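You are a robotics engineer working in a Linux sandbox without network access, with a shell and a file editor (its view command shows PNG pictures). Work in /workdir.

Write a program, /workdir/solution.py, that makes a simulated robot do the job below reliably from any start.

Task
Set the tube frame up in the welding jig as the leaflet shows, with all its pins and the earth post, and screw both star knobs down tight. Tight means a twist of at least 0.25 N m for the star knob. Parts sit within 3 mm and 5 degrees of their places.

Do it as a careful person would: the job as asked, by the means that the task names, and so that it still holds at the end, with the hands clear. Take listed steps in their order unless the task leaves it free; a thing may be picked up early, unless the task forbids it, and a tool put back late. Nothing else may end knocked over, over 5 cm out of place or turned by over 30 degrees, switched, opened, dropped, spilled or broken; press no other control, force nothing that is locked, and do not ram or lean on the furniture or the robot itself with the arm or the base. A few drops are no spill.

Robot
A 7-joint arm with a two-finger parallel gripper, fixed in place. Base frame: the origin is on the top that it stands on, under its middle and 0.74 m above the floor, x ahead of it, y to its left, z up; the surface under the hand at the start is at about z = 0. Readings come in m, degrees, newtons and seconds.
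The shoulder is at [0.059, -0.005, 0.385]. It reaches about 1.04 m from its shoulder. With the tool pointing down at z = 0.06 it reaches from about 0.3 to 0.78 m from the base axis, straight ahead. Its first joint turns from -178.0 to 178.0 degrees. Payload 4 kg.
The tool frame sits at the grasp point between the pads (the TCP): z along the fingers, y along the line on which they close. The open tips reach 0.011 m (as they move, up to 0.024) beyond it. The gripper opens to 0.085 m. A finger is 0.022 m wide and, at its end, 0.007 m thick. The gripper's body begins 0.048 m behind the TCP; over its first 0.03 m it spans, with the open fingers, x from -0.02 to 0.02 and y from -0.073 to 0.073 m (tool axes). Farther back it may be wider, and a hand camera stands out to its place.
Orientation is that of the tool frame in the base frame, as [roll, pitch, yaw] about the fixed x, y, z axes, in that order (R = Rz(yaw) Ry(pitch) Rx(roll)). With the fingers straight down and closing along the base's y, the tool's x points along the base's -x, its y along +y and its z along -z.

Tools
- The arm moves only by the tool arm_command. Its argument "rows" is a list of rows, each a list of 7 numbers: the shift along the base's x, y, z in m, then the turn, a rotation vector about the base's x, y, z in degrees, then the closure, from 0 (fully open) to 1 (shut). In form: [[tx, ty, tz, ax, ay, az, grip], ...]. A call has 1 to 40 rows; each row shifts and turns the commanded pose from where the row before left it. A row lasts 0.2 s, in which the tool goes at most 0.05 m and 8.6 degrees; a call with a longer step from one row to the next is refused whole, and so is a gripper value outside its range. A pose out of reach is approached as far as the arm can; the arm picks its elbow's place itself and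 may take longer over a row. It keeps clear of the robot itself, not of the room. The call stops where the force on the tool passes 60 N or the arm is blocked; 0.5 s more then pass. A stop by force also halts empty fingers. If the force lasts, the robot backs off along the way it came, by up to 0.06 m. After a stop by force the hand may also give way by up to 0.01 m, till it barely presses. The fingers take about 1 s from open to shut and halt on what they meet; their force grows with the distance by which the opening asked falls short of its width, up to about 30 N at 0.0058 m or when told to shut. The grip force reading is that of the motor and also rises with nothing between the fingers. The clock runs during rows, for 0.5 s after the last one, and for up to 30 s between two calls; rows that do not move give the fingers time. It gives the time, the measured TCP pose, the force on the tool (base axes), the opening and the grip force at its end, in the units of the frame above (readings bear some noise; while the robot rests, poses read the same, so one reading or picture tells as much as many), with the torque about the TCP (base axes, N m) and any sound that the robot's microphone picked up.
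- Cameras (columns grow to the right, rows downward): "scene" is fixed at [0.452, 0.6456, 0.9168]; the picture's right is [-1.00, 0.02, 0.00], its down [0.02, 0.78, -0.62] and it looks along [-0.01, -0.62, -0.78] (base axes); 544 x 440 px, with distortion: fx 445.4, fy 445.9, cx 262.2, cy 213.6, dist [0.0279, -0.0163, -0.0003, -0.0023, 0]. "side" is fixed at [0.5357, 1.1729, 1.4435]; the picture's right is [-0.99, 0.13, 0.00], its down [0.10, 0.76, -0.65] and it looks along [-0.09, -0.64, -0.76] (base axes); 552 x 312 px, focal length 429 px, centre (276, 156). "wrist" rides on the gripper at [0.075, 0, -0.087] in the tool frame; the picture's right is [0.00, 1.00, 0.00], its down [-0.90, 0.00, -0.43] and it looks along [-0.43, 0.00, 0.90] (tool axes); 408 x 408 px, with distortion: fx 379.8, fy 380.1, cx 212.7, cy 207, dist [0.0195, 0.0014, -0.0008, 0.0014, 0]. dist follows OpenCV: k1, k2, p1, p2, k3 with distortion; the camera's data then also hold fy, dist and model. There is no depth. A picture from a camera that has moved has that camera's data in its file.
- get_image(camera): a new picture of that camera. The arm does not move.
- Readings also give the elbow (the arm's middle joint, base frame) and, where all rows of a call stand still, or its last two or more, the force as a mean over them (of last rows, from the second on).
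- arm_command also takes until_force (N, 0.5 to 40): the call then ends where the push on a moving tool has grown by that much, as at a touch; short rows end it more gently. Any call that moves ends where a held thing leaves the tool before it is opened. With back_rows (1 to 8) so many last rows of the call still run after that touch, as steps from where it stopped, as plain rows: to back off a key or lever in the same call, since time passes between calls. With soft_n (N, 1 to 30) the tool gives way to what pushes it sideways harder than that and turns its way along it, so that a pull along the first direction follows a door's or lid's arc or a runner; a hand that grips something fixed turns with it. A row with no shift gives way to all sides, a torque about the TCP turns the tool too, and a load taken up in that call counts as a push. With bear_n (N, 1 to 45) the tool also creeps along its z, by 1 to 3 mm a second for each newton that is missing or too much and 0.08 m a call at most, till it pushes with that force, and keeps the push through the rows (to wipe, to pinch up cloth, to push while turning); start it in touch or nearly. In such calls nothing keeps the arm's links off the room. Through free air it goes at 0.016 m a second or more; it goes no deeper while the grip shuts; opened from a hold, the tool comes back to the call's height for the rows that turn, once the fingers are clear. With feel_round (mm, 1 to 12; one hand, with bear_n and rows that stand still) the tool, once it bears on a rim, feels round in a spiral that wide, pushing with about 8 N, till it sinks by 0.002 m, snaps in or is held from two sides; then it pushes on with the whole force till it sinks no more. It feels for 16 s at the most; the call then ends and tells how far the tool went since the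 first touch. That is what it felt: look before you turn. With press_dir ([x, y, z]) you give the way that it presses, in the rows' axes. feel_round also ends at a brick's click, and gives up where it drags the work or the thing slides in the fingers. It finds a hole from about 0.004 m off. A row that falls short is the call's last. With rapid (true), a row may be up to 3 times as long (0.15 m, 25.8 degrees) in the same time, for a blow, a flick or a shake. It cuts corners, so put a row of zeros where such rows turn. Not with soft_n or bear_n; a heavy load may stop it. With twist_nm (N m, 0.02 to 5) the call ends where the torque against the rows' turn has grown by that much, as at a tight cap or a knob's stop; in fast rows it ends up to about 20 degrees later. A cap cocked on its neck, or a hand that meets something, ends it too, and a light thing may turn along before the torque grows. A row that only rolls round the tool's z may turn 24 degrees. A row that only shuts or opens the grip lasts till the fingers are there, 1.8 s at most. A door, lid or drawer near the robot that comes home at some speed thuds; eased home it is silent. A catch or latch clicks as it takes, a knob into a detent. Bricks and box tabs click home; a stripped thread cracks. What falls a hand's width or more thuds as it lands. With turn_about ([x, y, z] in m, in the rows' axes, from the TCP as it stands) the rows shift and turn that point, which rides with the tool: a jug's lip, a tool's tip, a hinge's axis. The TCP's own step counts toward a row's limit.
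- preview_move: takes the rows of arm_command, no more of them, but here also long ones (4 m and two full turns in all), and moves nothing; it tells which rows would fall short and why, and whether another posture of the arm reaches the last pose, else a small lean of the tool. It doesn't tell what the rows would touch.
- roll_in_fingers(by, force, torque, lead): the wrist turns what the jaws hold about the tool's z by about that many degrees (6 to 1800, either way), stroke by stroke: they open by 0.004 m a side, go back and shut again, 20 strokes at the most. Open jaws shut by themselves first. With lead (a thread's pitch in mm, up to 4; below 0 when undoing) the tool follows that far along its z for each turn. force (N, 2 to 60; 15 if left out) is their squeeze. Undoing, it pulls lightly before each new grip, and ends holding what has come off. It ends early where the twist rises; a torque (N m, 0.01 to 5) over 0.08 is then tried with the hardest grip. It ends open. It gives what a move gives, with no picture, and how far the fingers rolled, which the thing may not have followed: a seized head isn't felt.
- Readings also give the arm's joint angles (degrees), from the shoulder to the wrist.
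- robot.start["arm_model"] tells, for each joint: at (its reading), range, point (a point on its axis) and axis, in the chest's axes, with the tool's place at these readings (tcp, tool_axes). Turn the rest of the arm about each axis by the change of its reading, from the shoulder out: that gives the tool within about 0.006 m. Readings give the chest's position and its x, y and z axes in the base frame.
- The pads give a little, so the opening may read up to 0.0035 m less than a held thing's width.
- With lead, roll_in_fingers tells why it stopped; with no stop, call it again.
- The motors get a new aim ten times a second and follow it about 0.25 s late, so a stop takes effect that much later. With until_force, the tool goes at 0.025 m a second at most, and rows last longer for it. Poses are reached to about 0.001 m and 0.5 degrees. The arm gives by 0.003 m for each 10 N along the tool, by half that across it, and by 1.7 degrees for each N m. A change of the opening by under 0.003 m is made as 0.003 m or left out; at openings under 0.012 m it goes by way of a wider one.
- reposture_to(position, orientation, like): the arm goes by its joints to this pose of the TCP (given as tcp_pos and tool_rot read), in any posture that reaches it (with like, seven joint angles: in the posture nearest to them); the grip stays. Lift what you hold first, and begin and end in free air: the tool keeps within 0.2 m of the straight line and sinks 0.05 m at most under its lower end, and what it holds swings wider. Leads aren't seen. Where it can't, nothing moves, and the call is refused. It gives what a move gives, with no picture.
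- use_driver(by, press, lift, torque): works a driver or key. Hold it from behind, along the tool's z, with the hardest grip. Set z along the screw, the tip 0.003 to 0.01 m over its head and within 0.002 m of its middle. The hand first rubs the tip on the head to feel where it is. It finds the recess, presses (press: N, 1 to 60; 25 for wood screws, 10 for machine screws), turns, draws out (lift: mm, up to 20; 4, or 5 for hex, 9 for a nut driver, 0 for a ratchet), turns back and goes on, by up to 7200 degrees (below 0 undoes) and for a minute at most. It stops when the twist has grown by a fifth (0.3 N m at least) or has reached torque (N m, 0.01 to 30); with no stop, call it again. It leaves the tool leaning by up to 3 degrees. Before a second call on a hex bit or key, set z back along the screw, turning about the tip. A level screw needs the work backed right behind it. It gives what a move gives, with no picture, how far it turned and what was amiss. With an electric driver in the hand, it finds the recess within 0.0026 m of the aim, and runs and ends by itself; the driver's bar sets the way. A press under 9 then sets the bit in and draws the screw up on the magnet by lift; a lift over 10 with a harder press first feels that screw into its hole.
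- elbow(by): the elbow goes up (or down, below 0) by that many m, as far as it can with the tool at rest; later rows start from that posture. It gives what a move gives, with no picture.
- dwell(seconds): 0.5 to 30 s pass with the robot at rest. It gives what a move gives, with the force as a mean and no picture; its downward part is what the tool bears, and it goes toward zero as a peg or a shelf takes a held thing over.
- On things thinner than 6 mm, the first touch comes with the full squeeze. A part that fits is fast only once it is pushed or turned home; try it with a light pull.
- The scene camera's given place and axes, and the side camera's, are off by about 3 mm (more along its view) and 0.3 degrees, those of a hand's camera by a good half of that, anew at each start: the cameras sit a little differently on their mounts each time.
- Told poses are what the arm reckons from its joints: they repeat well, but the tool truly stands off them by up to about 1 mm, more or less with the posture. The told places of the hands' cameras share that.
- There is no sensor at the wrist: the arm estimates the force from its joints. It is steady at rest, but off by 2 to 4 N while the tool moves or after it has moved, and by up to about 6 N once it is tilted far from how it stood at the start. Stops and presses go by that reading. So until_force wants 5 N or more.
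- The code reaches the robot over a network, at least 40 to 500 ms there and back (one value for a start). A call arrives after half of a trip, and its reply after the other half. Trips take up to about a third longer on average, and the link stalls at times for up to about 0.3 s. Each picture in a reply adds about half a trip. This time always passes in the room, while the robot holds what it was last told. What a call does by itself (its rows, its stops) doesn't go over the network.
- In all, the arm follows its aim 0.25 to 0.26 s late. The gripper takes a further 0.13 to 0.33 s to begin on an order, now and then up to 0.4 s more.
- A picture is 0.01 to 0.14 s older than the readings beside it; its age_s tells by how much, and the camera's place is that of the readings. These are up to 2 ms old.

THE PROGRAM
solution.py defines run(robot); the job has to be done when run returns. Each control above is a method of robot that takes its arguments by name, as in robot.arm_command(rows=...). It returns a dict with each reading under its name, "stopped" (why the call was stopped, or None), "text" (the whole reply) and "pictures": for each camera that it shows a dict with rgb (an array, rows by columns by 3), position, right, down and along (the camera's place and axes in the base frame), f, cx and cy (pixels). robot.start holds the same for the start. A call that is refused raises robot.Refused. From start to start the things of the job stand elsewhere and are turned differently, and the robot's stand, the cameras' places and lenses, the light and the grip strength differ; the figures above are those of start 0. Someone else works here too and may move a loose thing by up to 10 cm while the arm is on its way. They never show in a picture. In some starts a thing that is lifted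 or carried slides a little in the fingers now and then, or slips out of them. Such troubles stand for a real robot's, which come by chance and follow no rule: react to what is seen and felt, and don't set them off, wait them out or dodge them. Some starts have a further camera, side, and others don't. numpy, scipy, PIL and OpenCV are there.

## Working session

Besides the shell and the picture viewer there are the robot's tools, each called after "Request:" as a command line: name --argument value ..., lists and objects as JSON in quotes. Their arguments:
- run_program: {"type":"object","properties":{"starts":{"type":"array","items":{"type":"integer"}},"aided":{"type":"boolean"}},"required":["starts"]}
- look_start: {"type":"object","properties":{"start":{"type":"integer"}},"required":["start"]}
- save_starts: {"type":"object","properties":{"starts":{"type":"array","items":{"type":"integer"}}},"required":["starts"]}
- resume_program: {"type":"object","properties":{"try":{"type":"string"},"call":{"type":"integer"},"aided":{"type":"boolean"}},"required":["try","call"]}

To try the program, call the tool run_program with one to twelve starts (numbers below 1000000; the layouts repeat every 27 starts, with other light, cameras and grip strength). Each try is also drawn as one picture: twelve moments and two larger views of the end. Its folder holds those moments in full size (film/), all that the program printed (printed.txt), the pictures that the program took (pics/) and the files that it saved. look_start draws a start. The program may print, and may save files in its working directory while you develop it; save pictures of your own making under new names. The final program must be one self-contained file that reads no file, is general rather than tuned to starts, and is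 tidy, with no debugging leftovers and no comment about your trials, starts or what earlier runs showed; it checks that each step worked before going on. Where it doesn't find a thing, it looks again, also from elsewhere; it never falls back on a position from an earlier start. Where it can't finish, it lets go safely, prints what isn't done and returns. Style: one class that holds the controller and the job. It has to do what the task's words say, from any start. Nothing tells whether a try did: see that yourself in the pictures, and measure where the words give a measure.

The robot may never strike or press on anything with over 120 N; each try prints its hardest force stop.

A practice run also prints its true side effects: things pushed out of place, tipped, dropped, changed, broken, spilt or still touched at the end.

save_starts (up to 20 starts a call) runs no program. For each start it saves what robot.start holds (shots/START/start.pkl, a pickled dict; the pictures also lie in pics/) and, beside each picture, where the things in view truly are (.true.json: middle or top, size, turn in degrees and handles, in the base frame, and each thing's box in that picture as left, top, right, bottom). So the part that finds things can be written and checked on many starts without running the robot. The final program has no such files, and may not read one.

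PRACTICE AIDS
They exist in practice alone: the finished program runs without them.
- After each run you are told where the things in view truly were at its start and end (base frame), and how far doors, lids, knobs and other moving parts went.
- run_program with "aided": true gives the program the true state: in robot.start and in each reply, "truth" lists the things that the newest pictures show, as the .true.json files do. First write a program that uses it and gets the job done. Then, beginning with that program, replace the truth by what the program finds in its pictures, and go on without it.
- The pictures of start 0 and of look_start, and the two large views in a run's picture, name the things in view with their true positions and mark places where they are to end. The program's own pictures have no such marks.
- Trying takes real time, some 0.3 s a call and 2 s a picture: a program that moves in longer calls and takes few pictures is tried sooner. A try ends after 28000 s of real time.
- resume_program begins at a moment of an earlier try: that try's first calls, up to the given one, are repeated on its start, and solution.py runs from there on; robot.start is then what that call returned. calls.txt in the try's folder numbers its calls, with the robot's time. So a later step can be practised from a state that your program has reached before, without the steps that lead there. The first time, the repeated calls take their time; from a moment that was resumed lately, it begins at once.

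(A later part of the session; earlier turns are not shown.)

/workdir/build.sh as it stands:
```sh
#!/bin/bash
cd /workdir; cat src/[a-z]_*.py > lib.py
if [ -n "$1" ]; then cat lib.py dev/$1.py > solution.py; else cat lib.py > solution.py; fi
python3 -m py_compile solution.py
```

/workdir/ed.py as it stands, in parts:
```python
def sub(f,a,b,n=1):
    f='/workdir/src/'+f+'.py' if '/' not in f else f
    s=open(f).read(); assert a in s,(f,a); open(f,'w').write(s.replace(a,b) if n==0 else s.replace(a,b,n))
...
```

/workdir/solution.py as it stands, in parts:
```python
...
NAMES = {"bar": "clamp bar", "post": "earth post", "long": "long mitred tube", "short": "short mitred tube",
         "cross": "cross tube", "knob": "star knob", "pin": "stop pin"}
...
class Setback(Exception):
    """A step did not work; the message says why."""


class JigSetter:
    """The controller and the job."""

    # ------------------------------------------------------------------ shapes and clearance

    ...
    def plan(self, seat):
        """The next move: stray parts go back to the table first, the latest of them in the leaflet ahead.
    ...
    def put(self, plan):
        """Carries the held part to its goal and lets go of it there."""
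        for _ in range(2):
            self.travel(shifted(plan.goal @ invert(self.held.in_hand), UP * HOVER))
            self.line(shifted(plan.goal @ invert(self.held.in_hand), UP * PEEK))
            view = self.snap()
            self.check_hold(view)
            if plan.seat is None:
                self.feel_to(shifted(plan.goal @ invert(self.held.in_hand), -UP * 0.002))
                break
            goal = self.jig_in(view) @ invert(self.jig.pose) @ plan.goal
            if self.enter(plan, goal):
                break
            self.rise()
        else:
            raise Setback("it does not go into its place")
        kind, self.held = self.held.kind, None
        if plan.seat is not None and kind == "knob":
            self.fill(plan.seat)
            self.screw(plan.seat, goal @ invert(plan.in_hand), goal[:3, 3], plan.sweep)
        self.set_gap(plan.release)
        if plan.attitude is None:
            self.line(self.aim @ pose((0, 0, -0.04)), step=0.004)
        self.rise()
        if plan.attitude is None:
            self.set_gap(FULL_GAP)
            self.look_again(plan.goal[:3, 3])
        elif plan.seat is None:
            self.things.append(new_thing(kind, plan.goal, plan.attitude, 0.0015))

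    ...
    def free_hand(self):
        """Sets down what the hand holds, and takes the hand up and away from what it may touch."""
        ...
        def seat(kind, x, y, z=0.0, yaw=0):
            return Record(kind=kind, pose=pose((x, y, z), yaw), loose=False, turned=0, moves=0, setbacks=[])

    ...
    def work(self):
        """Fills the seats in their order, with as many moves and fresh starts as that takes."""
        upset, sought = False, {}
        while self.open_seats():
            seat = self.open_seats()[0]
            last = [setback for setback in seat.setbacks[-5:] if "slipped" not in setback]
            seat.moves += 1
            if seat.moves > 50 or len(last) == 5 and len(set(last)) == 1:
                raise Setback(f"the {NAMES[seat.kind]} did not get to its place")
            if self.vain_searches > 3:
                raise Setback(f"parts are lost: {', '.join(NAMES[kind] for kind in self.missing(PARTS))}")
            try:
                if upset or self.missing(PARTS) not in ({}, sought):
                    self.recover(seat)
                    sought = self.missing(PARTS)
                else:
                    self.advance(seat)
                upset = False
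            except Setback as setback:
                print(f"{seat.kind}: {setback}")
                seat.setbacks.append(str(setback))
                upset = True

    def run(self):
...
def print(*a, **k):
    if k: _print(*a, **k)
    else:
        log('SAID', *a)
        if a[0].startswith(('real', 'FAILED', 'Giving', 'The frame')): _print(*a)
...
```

```bash
cd /workdir && cat src/f_find.py
```

```text
    # ------------------------------------------------------------------ finding things

    @staticmethod
    def tints(view):
        """For each pixel: log ratios of blue to red and of green to red, and the red itself."""
        red, green, blue = np.moveaxis(cv2.GaussianBlur(view.rgb, (0, 0), 0.6) + 8, -1, 0)
        return np.stack([np.log(blue / red), np.log(green / red), red], -1)

    def table_pixels(self, view, solids):
        """Which pixels of a view show the table's plane, with no finger or solid before it."""
        height, width = view.open.shape
        pixels = np.stack(np.meshgrid(np.arange(0.5, width, 2), np.arange(0.5, height, 2)), -1)
        points = self.cast(view, pixels, self.level + 0.001)
        bare = self.on_table(points) & ~self.hidden(points, view.camera[:3, 3], solids)
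        bare = cv2.resize(bare.reshape(pixels.shape[:2]).astype(np.uint8), (width, height))
        return (cv2.erode(bare, np.ones((3, 3))) & view.open).astype(np.float32)

    def learn_wood(self, views):
        solids = self.obstacles()
        tints = np.vstack([self.tints(view)[self.table_pixels(view, solids) > 0] for view in views])
        self.wood = np.median(tints[tints[:, 0] < np.percentile(tints[:, 0], 80)], 0)

    def classify(self, view):
        """For each pixel, from 0 to 1: how far it is neutral, blue, copper, and anything but wood."""
        if view.classes is None:
            cool, green, red = np.moveaxis(self.tints(view) - self.wood * (1, 1, 0), -1, 0)
            wood = (np.abs(cool) < 0.15) & (view.open > 0)
            shade = red / (np.median(red[wood]) if wood.mean() > 0.03 else self.wood[2])

            blue, copper = ramp(cool, 0.85, 1.15), ramp(-green, 0.13, 0.25)
            neutral = np.maximum(ramp(cool, 0.13, 0.33), ramp(shade, 0.4, 0.3)) * (1 - blue)
            view.classes = np.float32([neutral, blue, copper, np.max([neutral, blue, copper], 0)])
        return view.classes

    def section(self, views, masks, points, colour):
        """The views' evidence for a colour at points in space, from -1 (against) to 1."""
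        total, weights = 0, 0
        for view, mask in zip(views, masks):
            pixels, rays = self.project(view, points), view.camera[:3, 3] - points
            weight = self.sample(mask, pixels) * unit(rays)[..., 2] ** 8 * (0.4 / norm(rays)) ** 2
            total = total + weight * (2 * self.sample(self.classify(view)[colour], pixels) - 1)
            weights = weights + weight
        return ((total - 0.003) / (weights + 0.01)).astype(np.float32)

    @staticmethod
    def resting(kind, attitude):
        """A thing's pose in a level frame on the surface under its middle."""
        angle, top = ATTITUDES[kind][attitude][:2]
        if kind in BLOCKS:
            return pose((0, 0, top * MM / 2), roll=angle) @ pose((0, 0, -BLOCKS[kind][2] / 2))
        radii, heights = PROFILES[kind].T
        turned = pose(pitch=angle) @ pose((0, 0, -heights[-1] / 2))
        lowest = carry(turned, np.outer(heights, UP))[:, 2] - np.minimum(radii, STAR_STAND) * abs(turned[2, 0])
        return shifted(turned, -UP * lowest.min())

    @staticmethod
    def template(kind, attitude, yaw, step):
        """A kernel that is positive on what shows of a thing from above and negative round it."""
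        half = np.array(ATTITUDES[kind][attitude][2:]) * MM
        cells = math.ceil((norm(half) + 6 * step) / step)
        points = np.stack(np.meshgrid(*[np.arange(-cells, cells + 1) * step] * 2), -1)
        x, y = np.moveaxis(points @ pose(yaw=yaw)[:2, :2], -1, 0)
        beside, beyond = np.abs(y) - half[1], np.abs(x) - half[0]
        if kind == "rack":
            beside = beyond = norm(np.stack([x, y], -1)[:, :, None] - RACK_HOLES).min(-1) - HOLE_RADIUS + step
        elif kind in MITRED and attitude == "upright":
            beyond = (beyond + half[1] - y) / math.sqrt(2)
        elif half[0] == half[1]:
            beside = beyond = np.hypot(x, y) - half[0]
        outside = np.maximum(beside, beyond)
        band = (outside > 1.5 * step) & (outside < 5 * step)
        inside, ends = outside < 0, band & (beside < 0)
        rim = band / band.sum()
        if ends.any():
            rim = (rim + ends / ends.sum()) / 2
        return ((inside / inside.sum() - rim) / 2).astype(np.float32)

    def sightings(self, kind, views, masks, count):
        """Likely poses of a kind of thing on the table, with scores, the best first."""
        step, centre, found = 0.002, self.jig.pose, []
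        span = np.abs(self.table[[3, 4]] @ centre[:, 3]) + 0.06
        for attitude, (_, top, length, width) in ATTITUDES[kind].items():
            if kind in PROFILES:
                turns = range(0, 1 if length == width else 180, 15)
            else:
                turns = range(0, 360 if kind in MITRED and attitude == "upright" else 180, 3)
            points = self.grid(centre, -span, span, step, self.level + top * MM)
            evidence = self.section(views, masks, points, COLOURS.get(kind, NEUTRAL))
            best, best_turn = np.full(evidence.shape, -9, np.float32), np.zeros(evidence.shape)
            for turn in turns:
                score = cv2.filter2D(evidence, -1, self.template(kind, attitude, turn, step),
                                     borderType=cv2.BORDER_CONSTANT)
                best_turn[score > best] = turn
                best = np.maximum(best, score)
            peaks = (best == cv2.dilate(best, np.ones((11, 11)))) & (best > 0.3)
            for index in np.argsort(-best[peaks])[:count]:
                base = pose(points[peaks][index] - UP * top * MM, bearing(centre[:, 0]) + best_turn[peaks][index])
                found.append(self.settle(kind, attitude, base, views))
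                found[-1].score += best[peaks][index]
        return sorted(found, key=lambda sighting: -sighting.score)

    def settle(self, kind, attitude, base, views, along=0.006):
        """Fits a thing that rests on a frame to the views that show it, searching so far along it."""
        solids = self.furniture()
        views = [view for view in views if self.in_sight(view, carry(base, self.skin(kind)), solids).any()]
        toppled, best = attitude in TOPPLED and kind in PROFILES, None
        for turn, spin in itertools.product((0, 180)[:1 + toppled], np.arange(4 if kind == "knob" else 1) * 90 / LOBES):
            rest = self.resting(kind, attitude) @ pose(yaw=spin)
            expected = base @ pose(yaw=turn) @ rest
            frame = self.best_shift(kind, expected, views, (along, 0.006), 0.0012, solids)
            frame = self.fit(kind, frame, views, leeway(5, 5, 0, 0, 0, 8, invert(rest)), solids, expected=expected)
            edges = self.likeness(kind, frame, views, solids)[0]
            if best is None or edges > best.score:
                best = new_thing(kind, frame @ pose(yaw=-spin * toppled), attitude, 0.0015, edges)
        return best

    def rival(self, thing, views):
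        """The best fit of a part that rests otherwise at much the same place, or None."""
        ways = []
        if thing.kind in MITRED:
            ways = [("upright", 180), ("upright", 0), ("lying", 0), ("inverted", 0)]
        elif thing.kind in PROFILES:
            ways = [(attitude, turn) for attitude in ATTITUDES[thing.kind]
                    for turn in range(0, 180 if attitude in TOPPLED else 1, 20)]
        fits = [self.settle(thing.kind, attitude, self.base_of(thing) @ pose(yaw=turn), views)
                for attitude, turn in ways if (attitude, turn) != (thing.attitude, 0)]
        fits = [fit for fit in fits if not any(self.overlap(fit, other) for other in self.things if other is not thing)]
        return max(fits, key=lambda other: other.score, default=None)

    def find_leaflet(self, views):
        """The leaflet's easel, by the white margin of its board, or None."""
        def margin(inset):
            foot, top = EASEL[[5, 4]] + np.outer((inset, -inset), unit(EASEL[4] - EASEL[5]))
            corners = np.c_[np.array([-1, 1, 1, -1]) * (EASEL_WIDTH / 2 - inset), [foot, foot, top, top]]
            return np.vstack([np.linspace(a, b, 8, False) for a, b in zip(corners, np.roll(corners, -1, 0))])

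        wood = self.wood[2] * math.exp(self.wood[0])
        papers = [np.float32((view.rgb[..., 2] / wood - 1.2).clip(0, 0.5) * 2 * view.open) for view in views]
        cells = self.grid(self.jig.pose, (-0.9, -0.7), (0.9, 0.7), 0.03, self.level).reshape(-1, 3)
        frames = np.array([pose(cell, bearing(cell - self.shoulder) - 90 + turn)
                           for cell in cells[self.on_table(cells)] for turn in range(-45, 46, 15)])
        for width, spread in ((0.03, 30), (0.014, 12), (0.004, 8)):
            def merit(trials):
                return (self.agreement(trials, margin(width), views, papers)
                        - self.agreement(trials, margin(-width), views, papers))

            frames = self.climb(merit, frames, (spread, spread, 0, 0, 0, spread / 4))
        frame = self.fit("leaflet", frames[0], views, leeway(5, 5, 0, 0, 0, 2), self.stand())
        edges = self.likeness("leaflet", frame, views, self.stand())[0]
        return new_thing("leaflet", frame, doubt=0.002, score=edges) if edges > 0.3 else None

    def overlap(self, thing, other):
        """Whether two things would take up the same room."""
        if norm(thing.pose[:3, 3] - other.pose[:3, 3]) > 0.4:
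            return False
        for a, b in ((thing, other), (other, thing)):
            skin = self.skin(a.kind)
            core = carry(a.pose, np.vstack([skin, (skin + skin.mean(0)) / 2]))
            if self.gaps_to(b, core).min() < -0.003:
                return True
        return False

    def seat_in_rack(self, thing, views):
        """Refits a pin or post that was seen over one of the rack's holes as standing in it."""
        for rack in [other for other in self.things if other.kind == "rack"]:
            holes = carry(rack.pose, np.c_[RACK_HOLES, np.full(len(RACK_HOLES), BLOCKS["rack"][2] - SHANK)])
            apart = norm((holes - thing.pose[:3, 3])[:, :2])
            if thing.kind in SHANKED and thing.attitude != "lying" and apart.min() < 0.008:
                blob = thing.score - self.likeness(thing.kind, thing.pose, views, self.furniture())[0]
                seated = self.settle(thing.kind, "upright", pose(holes[np.argmin(apart)]), views)
                seated.score, seated.racked = seated.score + blob, True
                return seated
        return thing

    def middle(self, thing):
        return carry(thing.pose, self.skin(thing.kind).mean(0))

    def alike(self, thing, others, within):
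        """How many of some other things are of a thing's kind and rest as it does, near its place."""
        return sum((other.kind, other.attitude) == (thing.kind, thing.attitude)
                   and norm(self.middle(other) - self.middle(thing)) < within for other in others)

    def distrust(self, thing):
        """What a sighting's score loses for each time that such a part could not be picked up there."""
        return 0.1 * self.alike(thing, self.letdowns, 0.01)

    def take_stock(self, views, wanted):
        """Finds up to so many things of each kind on the table, apart from those already known."""
        masks = [self.table_pixels(view, self.furniture()) for view in views]
        found = [self.seat_in_rack(sighting, views) for kind, count in wanted.items()
                 for sighting in self.sightings(kind, views, masks, count + 3)]
        for thing in found:
            thing.score -= self.distrust(thing)
        taken = []
        for thing in sorted(found, key=lambda sighting: -sighting.score):
            others = [other for other in self.things + taken if not (thing.racked and other.kind == "rack")]
            room_for_more = sum(other.kind == thing.kind for other in taken) < wanted[thing.kind]
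            sure = thing.score > (1.15 if thing.kind in BLOCKS else 0.75 if thing.kind == "post" else 0.95)
            if sure and room_for_more and not any(self.overlap(thing, other) for other in others):
                taken.append(thing)
        return taken

    def novelty(self, view, colour):
        """For each pixel, from -1 to 1: how far it shows a colour that nothing known accounts for.

        On the bare table the colour tells that; elsewhere it takes a change since an earlier view,
        and on the jig since one of its reference views.
        """
        shown, sure = self.classify(view)[colour], self.table_pixels(view, self.obstacles((), False))
        if view.before is not None:
            pixels = np.stack(np.meshgrid(*[np.arange(size) for size in sure.shape[::-1]]), -1)
            pixels = self.project(view.before, self.cast(view, pixels, self.jig.pose[2, 3])).reshape(pixels.shape)
            now, then = [np.log(cv2.GaussianBlur(rgb, (0, 0), 0.8) + 12)
                         for rgb in (view.rgb, self.sample(view.before.rgb, pixels))]
            now -= np.median(now - then, axis=(0, 1))
            near = np.ones((3, 3))
            change = np.maximum(now - cv2.dilate(then, near), (cv2.erode(then, near) - now) / 2.5).max(-1)
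            shown = np.minimum(shown, np.maximum(sure, ramp(change, 0.05, 0.2)))
            moved = [solid for things, others in itertools.permutations((self.things, view.before.things))
                     for thing in things if thing.kind in PARTS and not self.alike(thing, others, 0.004)
                     for solid in self.solids(thing.kind, thing.pose)]
            if not any(view.before is other for other in self.references):
                moved += self.solids("jig", self.jig.pose)
            old = self.table_pixels(view, moved)
            sure = np.maximum(sure, old * cv2.erode(self.sample(view.before.open, pixels), near))
        return np.float32((2 * shown - 1) * sure)

    @staticmethod
    def top_view(kind, attitude):
        """Points on what shows of a resting part from above, and points round that."""
        top, length, width = np.array(ATTITUDES[kind][attitude][1:]) * MM
        if length == width:
            rim = np.array([heading(angle) for angle in range(0, 360, 30)])
        else:
            rim = np.array([(x, y, 0) for x in np.linspace(-1, 1, 9) for y in (-1, 0, 1) if y or abs(x) == 1])
        inside, outside = rim * (length - 0.004, width - 0.003, 0), rim * (length + 0.008, width + 0.008, 0)
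        return np.vstack([inside, inside * (0.9, 0.1, 0)]) + UP * top, outside + UP * top

    def stray_merit(self, kind, attitude, views, images):
        """A measure for a part's resting frames: on the news in the images, level, and borne by something."""
        inside, outside = self.top_view(kind, attitude)
        skin = carry(self.resting(kind, attitude), self.skin(kind))
        skin, solids = skin[::1 + len(skin) // 50], self.obstacles((), False)

        def merit(bases):
            looks = self.agreement(bases, inside, views, images) - self.agreement(bases, outside, views, images) / 2
            room = self.distance(placed(bases, skin), np.zeros(len(skin)), solids)
            on_jig = placed(invert(self.jig.pose) @ bases, skin)
            in_hole = (norm((on_jig[..., :2] + 0.025) % 0.05 - 0.025) < 0.01) & (on_jig[..., 2] > -SHANK - 0.002)
            room = np.where(in_hole & (room < 0) & (on_jig[..., 2] < 0), 0.005, room).min(1)
            amiss = np.maximum(30 * (-0.001 - room), 15 * (room - 0.002)).clip(0)
            return looks / len(views) - amiss - 0.3 * norm(bases[:, 2, :2])

        return merit

    def fit_stray(self, kind, attitude, spots, merit, views):
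        """The best fit of a part that rests anyhow, with its top on one of some spots."""
        rest, (length, width) = self.resting(kind, attitude), ATTITUDES[kind][attitude][2:]
        turns = Rotation.from_euler("xyz", self.dice.normal(size=(len(spots), 3)) * (4, 7, 999), degrees=True)
        places = spots - turns.apply(self.dice.choice(self.top_view(kind, attitude)[0], len(spots)))
        spread = 4 + length / 6, 4, 5, 4, 6, 4 + 400 / length
        seed = self.climb(merit, twisted(np.c_[places, turns.as_rotvec()]), spread)[0]
        turns = (0,) if length == width else (0, 180) if kind in BLOCKS else range(0, 180, 15)
        rolls = [pose(UP * width * MM, roll=roll) @ pose(-UP * width * MM)
                 for roll in ((0, 35, -35) if kind in TUBES else (0,))]
        fits = [self.settle(kind, attitude, seed @ pose(yaw=turn) @ roll, views, 0.006 + length * MM / 12)
                for turn in turns for roll in rolls]
        fits, solids = sorted(fits, key=lambda thing: -thing.score)[:3], self.furniture()
        for thing in fits:
            spin = invert(rest) @ invert(self.base_of(thing)) @ thing.pose

            def both(bases):
                return 0.3 * merit(bases) + self.likeness(kind, bases @ rest @ spin, views, solids, like=thing.pose)

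            for size in (1, 0.4):
                spread = np.array([3, 2, 3, 7, 100 / length + 1, 100 / length]) * size
                base = self.climb(both, self.base_of(thing)[None], spread)[0]
                thing.pose = self.fit(kind, base @ rest, views, leeway(2, 2, 1, 2, 2, 4, invert(rest)), solids)
            thing.score = 0.3 * merit(self.base_of(thing)[None])[0] + self.likeness(kind, thing.pose, views)[0]
            thing.score -= self.distrust(thing)
            thing.astray = True
        return max(fits, key=lambda thing: thing.score)

    def find_stray(self, kind, views, close=()):
        """The likeliest part of a kind that has come to lie anywhere in some views, or None.

        Close views add their edges to the fit.
        """
        images, found = [self.novelty(view, COLOURS.get(kind, NEUTRAL)) for view in views], []
        news = [np.argwhere(cv2.erode(image, np.ones((5, 5))) > 0)[:, ::-1] for image in images]
        spots = [self.cast(view, self.dice.choice(pixels, 100), self.level + height)
                 for view, pixels in zip(views, news) if len(pixels) for height in np.arange(0.012, 0.14, 0.004)]
        spots = np.reshape(spots, (-1, 3))
        if len(spots):
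            votes = sum(self.sample(image, self.project(view, spots)[None])[0] for view, image in zip(views, images))
            spots = spots[votes > 0.5]
        while len(spots) > 20 and len(found) < 3:
            fits = [self.fit_stray(kind, attitude, self.dice.choice(spots, 2500),
                                   self.stray_merit(kind, attitude, views, images), [*views, *close])
                    for attitude in ATTITUDES[kind]]
            found.append(max(fits, key=lambda thing: thing.score))
            spots = spots[self.gaps_to(found[-1], spots) > 0.012]
        return max(found, key=lambda thing: thing.score, default=None)

    def close_in(self, kind, views):
        """A part that has come to lie anywhere in some views, fitted to two close looks as well; or None."""
        rough, close = self.find_stray(kind, views), []
        if rough is None or rough.score < 0.4:
            return None
        middle, distance = carry(self.base_of(rough), UP * 0.012), 0.21 + ATTITUDES[kind]["upright"][2] * MM
        self.things.append(rough)
        for _ in range(2):
            close += self.look_round([self.vantages(middle, distance, (22, 12, 32), [rough], close)])
        self.forget(rough)
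        return self.unrolled(self.find_stray(kind, views, close) or rough)

    def unrolled(self, thing):
        """Takes a lying round part, or a long one that stands on its edge, as level crosswise: so it is gripped."""
        base, rest = self.base_of(thing), self.resting(thing.kind, thing.attitude)
        roll, axis = bearing(base[2, [2, 1]]), pose(carry(rest, self.skin(thing.kind)).mean(0))
        if abs(roll) > 20 if thing.kind in BLOCKS else thing.attitude in TOPPLED:
            thing.pose = base @ axis @ pose(roll=-roll) @ invert(axis) @ rest
        return thing

    def forget(self, thing):
        self.things = [other for other in self.things if other is not thing]

    def revisit(self, stations):
        """New views from where some earlier ones were taken."""
        views = []
        for station in stations:
            for view in self.look_round([[station.tool]]):
                view.before = station
                views.append(view)
        return views

    def search(self, place, jig_views):
        """Looks for the missing parts: on the jig, from the survey's stations round a place, then from new ones."""
        stations = sorted(self.stations, key=lambda view: norm(self.cast(view, view.centre, self.level)[0] - place))
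        guesses = []
        for views in filter(None, itertools.chain([jig_views], (self.revisit([station]) for station in stations))):
            for sighting in self.take_stock(views, self.missing(PARTS)):
                if sighting.kind in self.missing(PARTS):
                    self.look_again(sighting.pose[:3, 3])
            for kind in self.missing(PARTS):
                while kind in self.missing(PARTS) and (guess := self.close_in(kind, views)):
                    if guess.score < 0.65:
                        guesses.append(guess)
                        break
                    self.things.append(guess)
            if not self.missing(PARTS):
                return
        self.review(self.look_round(self.survey_poses((), self.dice.uniform(0.36, 0.47))))
        self.vain_searches += bool(self.missing(PARTS))
        for guess in sorted(guesses, key=lambda thing: -thing.score):
            if guess.kind in self.missing(PARTS):
                self.things.append(guess)

    def look_round(self, poses):
        views = []
        for tools in poses:
            try:
                views.append(self.look_from(tools))
            except Setback:
                continue
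        return views

    def find_jig(self):
        """Looks for the jig in front of the robot, then to either side."""
        views = []
        for side in (0, 35, -35, 70, -70):
            target = self.shoulder * (1, 1, 0) + heading(side) * 0.3
            views += self.look_round([[self.camera_at(target, 0.48, side, 12)]])
            found = self.spot_jig(views) if views else None
            if found is not None:
                self.jig = new_thing("jig", found)
                return views
        raise Setback("the jig was not found")

    def survey(self):
        """Finds the jig, the table, the leaflet, the rack and the parts."""
        views = self.find_jig()
        scene = self.make_view(self.robot.start["pictures"]["scene"], False)
        self.table = self.find_table([scene] + views)
        behind = new_thing("unseen", shifted(self.jig.pose, -UP * JIG_SIZE[2]))
        self.things = [self.jig, behind]
        views += self.look_round(self.survey_poses(views))
        self.things = [self.jig]
        self.calibrate(views)
        self.learn_wood(views)
        self.things.append(self.find_leaflet(views) or behind)
        middle = self.jig.pose[:3, 3]
        out = bearing(middle - self.shoulder)
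        slanted = self.look_round([[self.camera_at(middle + heading(out) * 0.04, 0.26, out + side + more, 27)
                                    for more in (0, -side / 4)] for side in (110, 0, -110)])
        views += slanted
        self.calibrate(views)
        self.things += self.take_stock(views, {"rack": 1})
        self.things += self.take_stock(views, PARTS)
        plate = self.grid(self.jig.pose, -JIG_SIZE / 2, JIG_SIZE / 2, 0.024, middle[2])
        for _ in range(2):
            tools = self.vantages(middle, 0.43, (22, 28, 14), unlike=self.references)[:16]
            unseen = [round(1 - self.in_sight(self.foresee(tool), plate).mean(), 2) for tool in tools]
            self.references.append(self.look_from([tools[index] for index in np.argsort(unseen, kind="stable")]))
        self.stations = views
        for view in self.stations + self.references:
            view.things = list(self.things)

    def relocate(self, thing, view):
        """Refits a part to a close view. Tells whether it lies as it was thought to.

        A part that was just found anew at a place in doubt gets the benefit of that doubt.
        """
        before, base, skin = thing.pose, self.base_of(thing), self.skin(thing.kind)
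        thing.looks += 1
        if thing.looks > 4:
            raise Setback("it looks different each time")
        seen = self.settle(thing.kind, thing.attitude, base, [view])
        rival = self.rival(thing, [view])
        if rival and rival.score > max(seen.score + 0.03, 0.3):
            thing.pose, thing.attitude = rival.pose, rival.attitude
            return False
        if seen.score < (0.42 if thing.kind in BLOCKS else 0.26):
            if not thing.astray and not self.alike(thing, self.letdowns, 0.004):
                raise Setback("it is no longer where it was")
            return True
        if thing.kind in PROFILES and thing.attitude not in TOPPLED:
            spin = bearing((invert(before) @ seen.pose)[:, 0])
            seen.pose = seen.pose @ pose(yaw=wrap(spin * LOBES) / LOBES * (thing.kind == "knob") - spin)
        thing.pose, thing.doubt = seen.pose, 0.0005
        return norm(carry(thing.pose, skin) - carry(before, skin)).max() < 0.004

    def missing(self, counts):
        """How many things of each kind are not accounted for."""
        known = [thing.kind for thing in self.things + [self.held] if thing]
        return {kind: count - known.count(kind) for kind, count in counts.items() if count > known.count(kind)}

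    def review(self, views):
        """Replaces what is known of the loose things in full view by what the views show."""
        solids = self.furniture()

        def shown(thing):
            top = carry(thing.pose, self.skin(thing.kind)) * (1, 1, 0) + UP * (self.level + 0.025)
            return any(self.in_sight(view, top, solids).all() for view in views)

        self.things = [thing for thing in self.things
                       if thing.seat or thing.astray or thing.kind not in (*PARTS, "rack") or not shown(thing)]
        for counts in ({"rack": 1}, PARTS):
            self.things += self.take_stock(views, self.missing(counts))

    def look_again(self, place):
        """Looks down on a place from two directions and updates what is known of the things there."""
        target, views = np.array([*place[:2], self.level + 0.02]), []
        for distance in (0.44, 0.36, 0.3):
            if len(views) < 2:
                views += self.look_round([self.vantages(target, distance, without=self.things, unlike=views)])
        self.review(views)
        return views
```

```bash
cd /workdir && cat ed.py && cat res.sh && python3 - <<'E'
from ed import *
sub('a_head', '''    """A step did not work; the message says why."""

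''', '''    """A step did not work; the message says why."""


# What may end a step: a setback, or a fit that has too little to go on.
TROUBLES = (Setback, ValueError, IndexError, cv2.error)

''')
sub('z_job', '''            except Setback as setback:
                print(f"{seat.kind}: {setback}")''', '''            except TROUBLES as setback:
                print(f"{NAMES[seat.kind]}: {setback}")''')
sub('z_job', '''        except Setback as setback:
            print(f"Giving up: {setback}.")
        with contextlib.suppress(Setback):
            self.free_hand()
        with contextlib.suppress(Setback):''', '''        except TROUBLES as setback:
            print(f"Giving up: {setback}.")
        with contextlib.suppress(*TROUBLES):
            self.free_hand()
        with contextlib.suppress(*TROUBLES):''')
sub('h_handle', '''        if plan.seat is not None and kind == "knob":''', '''        if plan.seat is not None and kind == "knob":''')
E
cat > dev/final.py <<'E'


def run(robot):
    JigSetter(robot).run()
E
./build.sh final && tail -25 solution.py && grep -n -B1 -A1 "# -----" solution.py | head -70; python3 -m pyflakes solution.py 2>/dev/null; awk 'length>120' solution.py | wc -l; wc solution.py
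```

```text
def sub(f,a,b,n=1):
    f='/workdir/src/'+f+'.py' if '/' not in f else f
    s=open(f).read(); assert a in s,(f,a); open(f,'w').write(s.replace(a,b) if n==0 else s.replace(a,b,n))
def meth(f,name,new):
    """replace a method (with decorators) by new text ('' deletes)"""
    import re
    f='/workdir/src/'+f+'.py'; s=open(f).read()
    m=re.search(r'(    @staticmethod\n)?    def %s\(.*?(?=\n    (?:def |@|# ----)|\Z)'%name,s,re.S); assert m,name
    s=s[:m.start()]+(new.strip('\n')+'\n' if new else '')+s[m.end()+(0 if new else 1):]; open(f,'w').write(s)
#!/bin/bash
# usage: res.sh RUN CALL [UPTO [DROPS]] ; or res.sh none 0 [UPTO [DROPS]]
cd /workdir
if [ "$1" = none ]; then R=None; else R="('$1', $2)"; grep "===.* call $2\$" runs/$1/log.txt; fi
sed -i "s/^RESUME = .*/RESUME = $R/; s/^UPTO = .*/UPTO = ${3:-19}/; s/^DROPS = .*/DROPS = ${4:-0}/" dev/job.py
./build.sh job
                upset = False
            except TROUBLES as setback:
                print(f"{NAMES[seat.kind]}: {setback}")
                seat.setbacks.append(str(setback))
                upset = True

    def run(self):
        """Does the job, leaves the hand empty and clear, and tells what is not done."""
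        try:
            self.survey()
            self.work()
        except TROUBLES as setback:
            print(f"Giving up: {setback}.")
        with contextlib.suppress(*TROUBLES):
            self.free_hand()
        with contextlib.suppress(*TROUBLES):
            if self.held:
                self.set_down()
        undone = [f"{NAMES[seat.kind]} at {np.round(seat.pose[:2, 3] / MM)} mm {'loose' if seat.loose else 'not set'}"
                  for seat in self.open_seats()]
        print("Not done: " + "; ".join(undone) if undone else "The frame is set up and clamped.")


def run(robot):
    JigSetter(robot).run()
230-
231:    # ------------------------------------------------------------------ shapes and clearance
232-
--
373-
374:    # ------------------------------------------------------------------ kinematics
375-
--
528-        raise Setback("no clear way to the place")
529:    # ------------------------------------------------------------------ moving
530-
--
610-
611:    # ------------------------------------------------------------------ pictures
612-
--
763-
764:    # ------------------------------------------------------------------ the jig and the table
765-
--
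850-
851:    # ------------------------------------------------------------------ fitting shapes to pictures
852-
--
1034-
1035:    # ------------------------------------------------------------------ finding things
1036-
--
1493-
1494:    # ------------------------------------------------------------------ planning
1495-
--
1791-
1792:    # ------------------------------------------------------------------ handling parts
1793-
--
2088-                self.fill(stud)
2089:    # ------------------------------------------------------------------ the job
2090-
0
  2187  14099 117950 solution.py
```

```bash
cd /workdir && python3 - <<'E'
import glob
for f in sorted(glob.glob('src/[a-z]_*.py')):
    s=open(f).read().strip('\n')+'\n'
    if not f.endswith('a_head.py'): s='\n'+s
    open(f,'w').write(s)
E
./build.sh final && grep -n -B2 -A1 "# -----" solution.py | head -70; python3 - <<'E'
import re
s=open('/workdir/solution.py').read()
print(len(re.findall(r'\n\n\n    ',s)), [m for m in re.findall(r'#.*',s) if '----' not in m])
print(re.findall(r'open\(|pickle|truth|import os',s))
E
cp -r src src_0820; cp solution.py final_0820.py
```

```text
229-    """The controller and the job."""
230-
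231:    # ------------------------------------------------------------------ shapes and clearance
232-
--
372-        return self.distance(points[None], np.zeros(len(points)), self.solids(thing.kind, thing.pose), False)[0]
373-
374:    # ------------------------------------------------------------------ kinematics
375-
--
528-        raise Setback("no clear way to the place")
529-
530:    # ------------------------------------------------------------------ moving
531-
--
610-        self.command([self.aim])
611-
612:    # ------------------------------------------------------------------ pictures
613-
--
763-        raise Setback("found no place to look from")
764-
765:    # ------------------------------------------------------------------ the jig and the table
766-
--
849-        return sorted(found, key=lambda tools: bearing(tools[0][:3, 3] - self.shoulder))
850-
851:    # ------------------------------------------------------------------ fitting shapes to pictures
852-
--
1033-            view.open = self.finger_mask(view)
1034-
1035:    # ------------------------------------------------------------------ finding things
1036-
--
1492-        return views
1493-
1494:    # ------------------------------------------------------------------ planning
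1495-
--
1790-        return best
1791-
1792:    # ------------------------------------------------------------------ handling parts
1793-
--
2088-                self.fill(stud)
2089-
2090:    # ------------------------------------------------------------------ the job
2091-
0 ['# The jig, in its own frame: the origin is the middle of its top, the red ring is at +x, +y.', '# Round parts as (radius, height) along their outline; long parts as (length, width, height).', "# The leaflet's easel from the side as (back, up), starting at its front edge, and its width.", "# The ways a thing rests: a round one's pitch or a long one's roll, then the height, half length", '# and half width of what shows of it from above.', '# Where the fingers go on a resting part: the width between them, the places along the part,', '# and how high their lowest corner stays over the surface, the liked values first.', "# A part's way into its seat, as offsets (along, outward, up, pitch) from it. A long tube is pushed", '# against its pins, a short one comes in from outside the mitres, a cross tube dips one end first.', '# The twist in N m that a knob has to withstand, and the degrees that the wrist gives for each N m.', "# The angle of the first joint from which the upper arm is behind the robot's pole; the planes of a solid.", '# What may end a step: a setback, or a fit that has too little to go on.']
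[]
```

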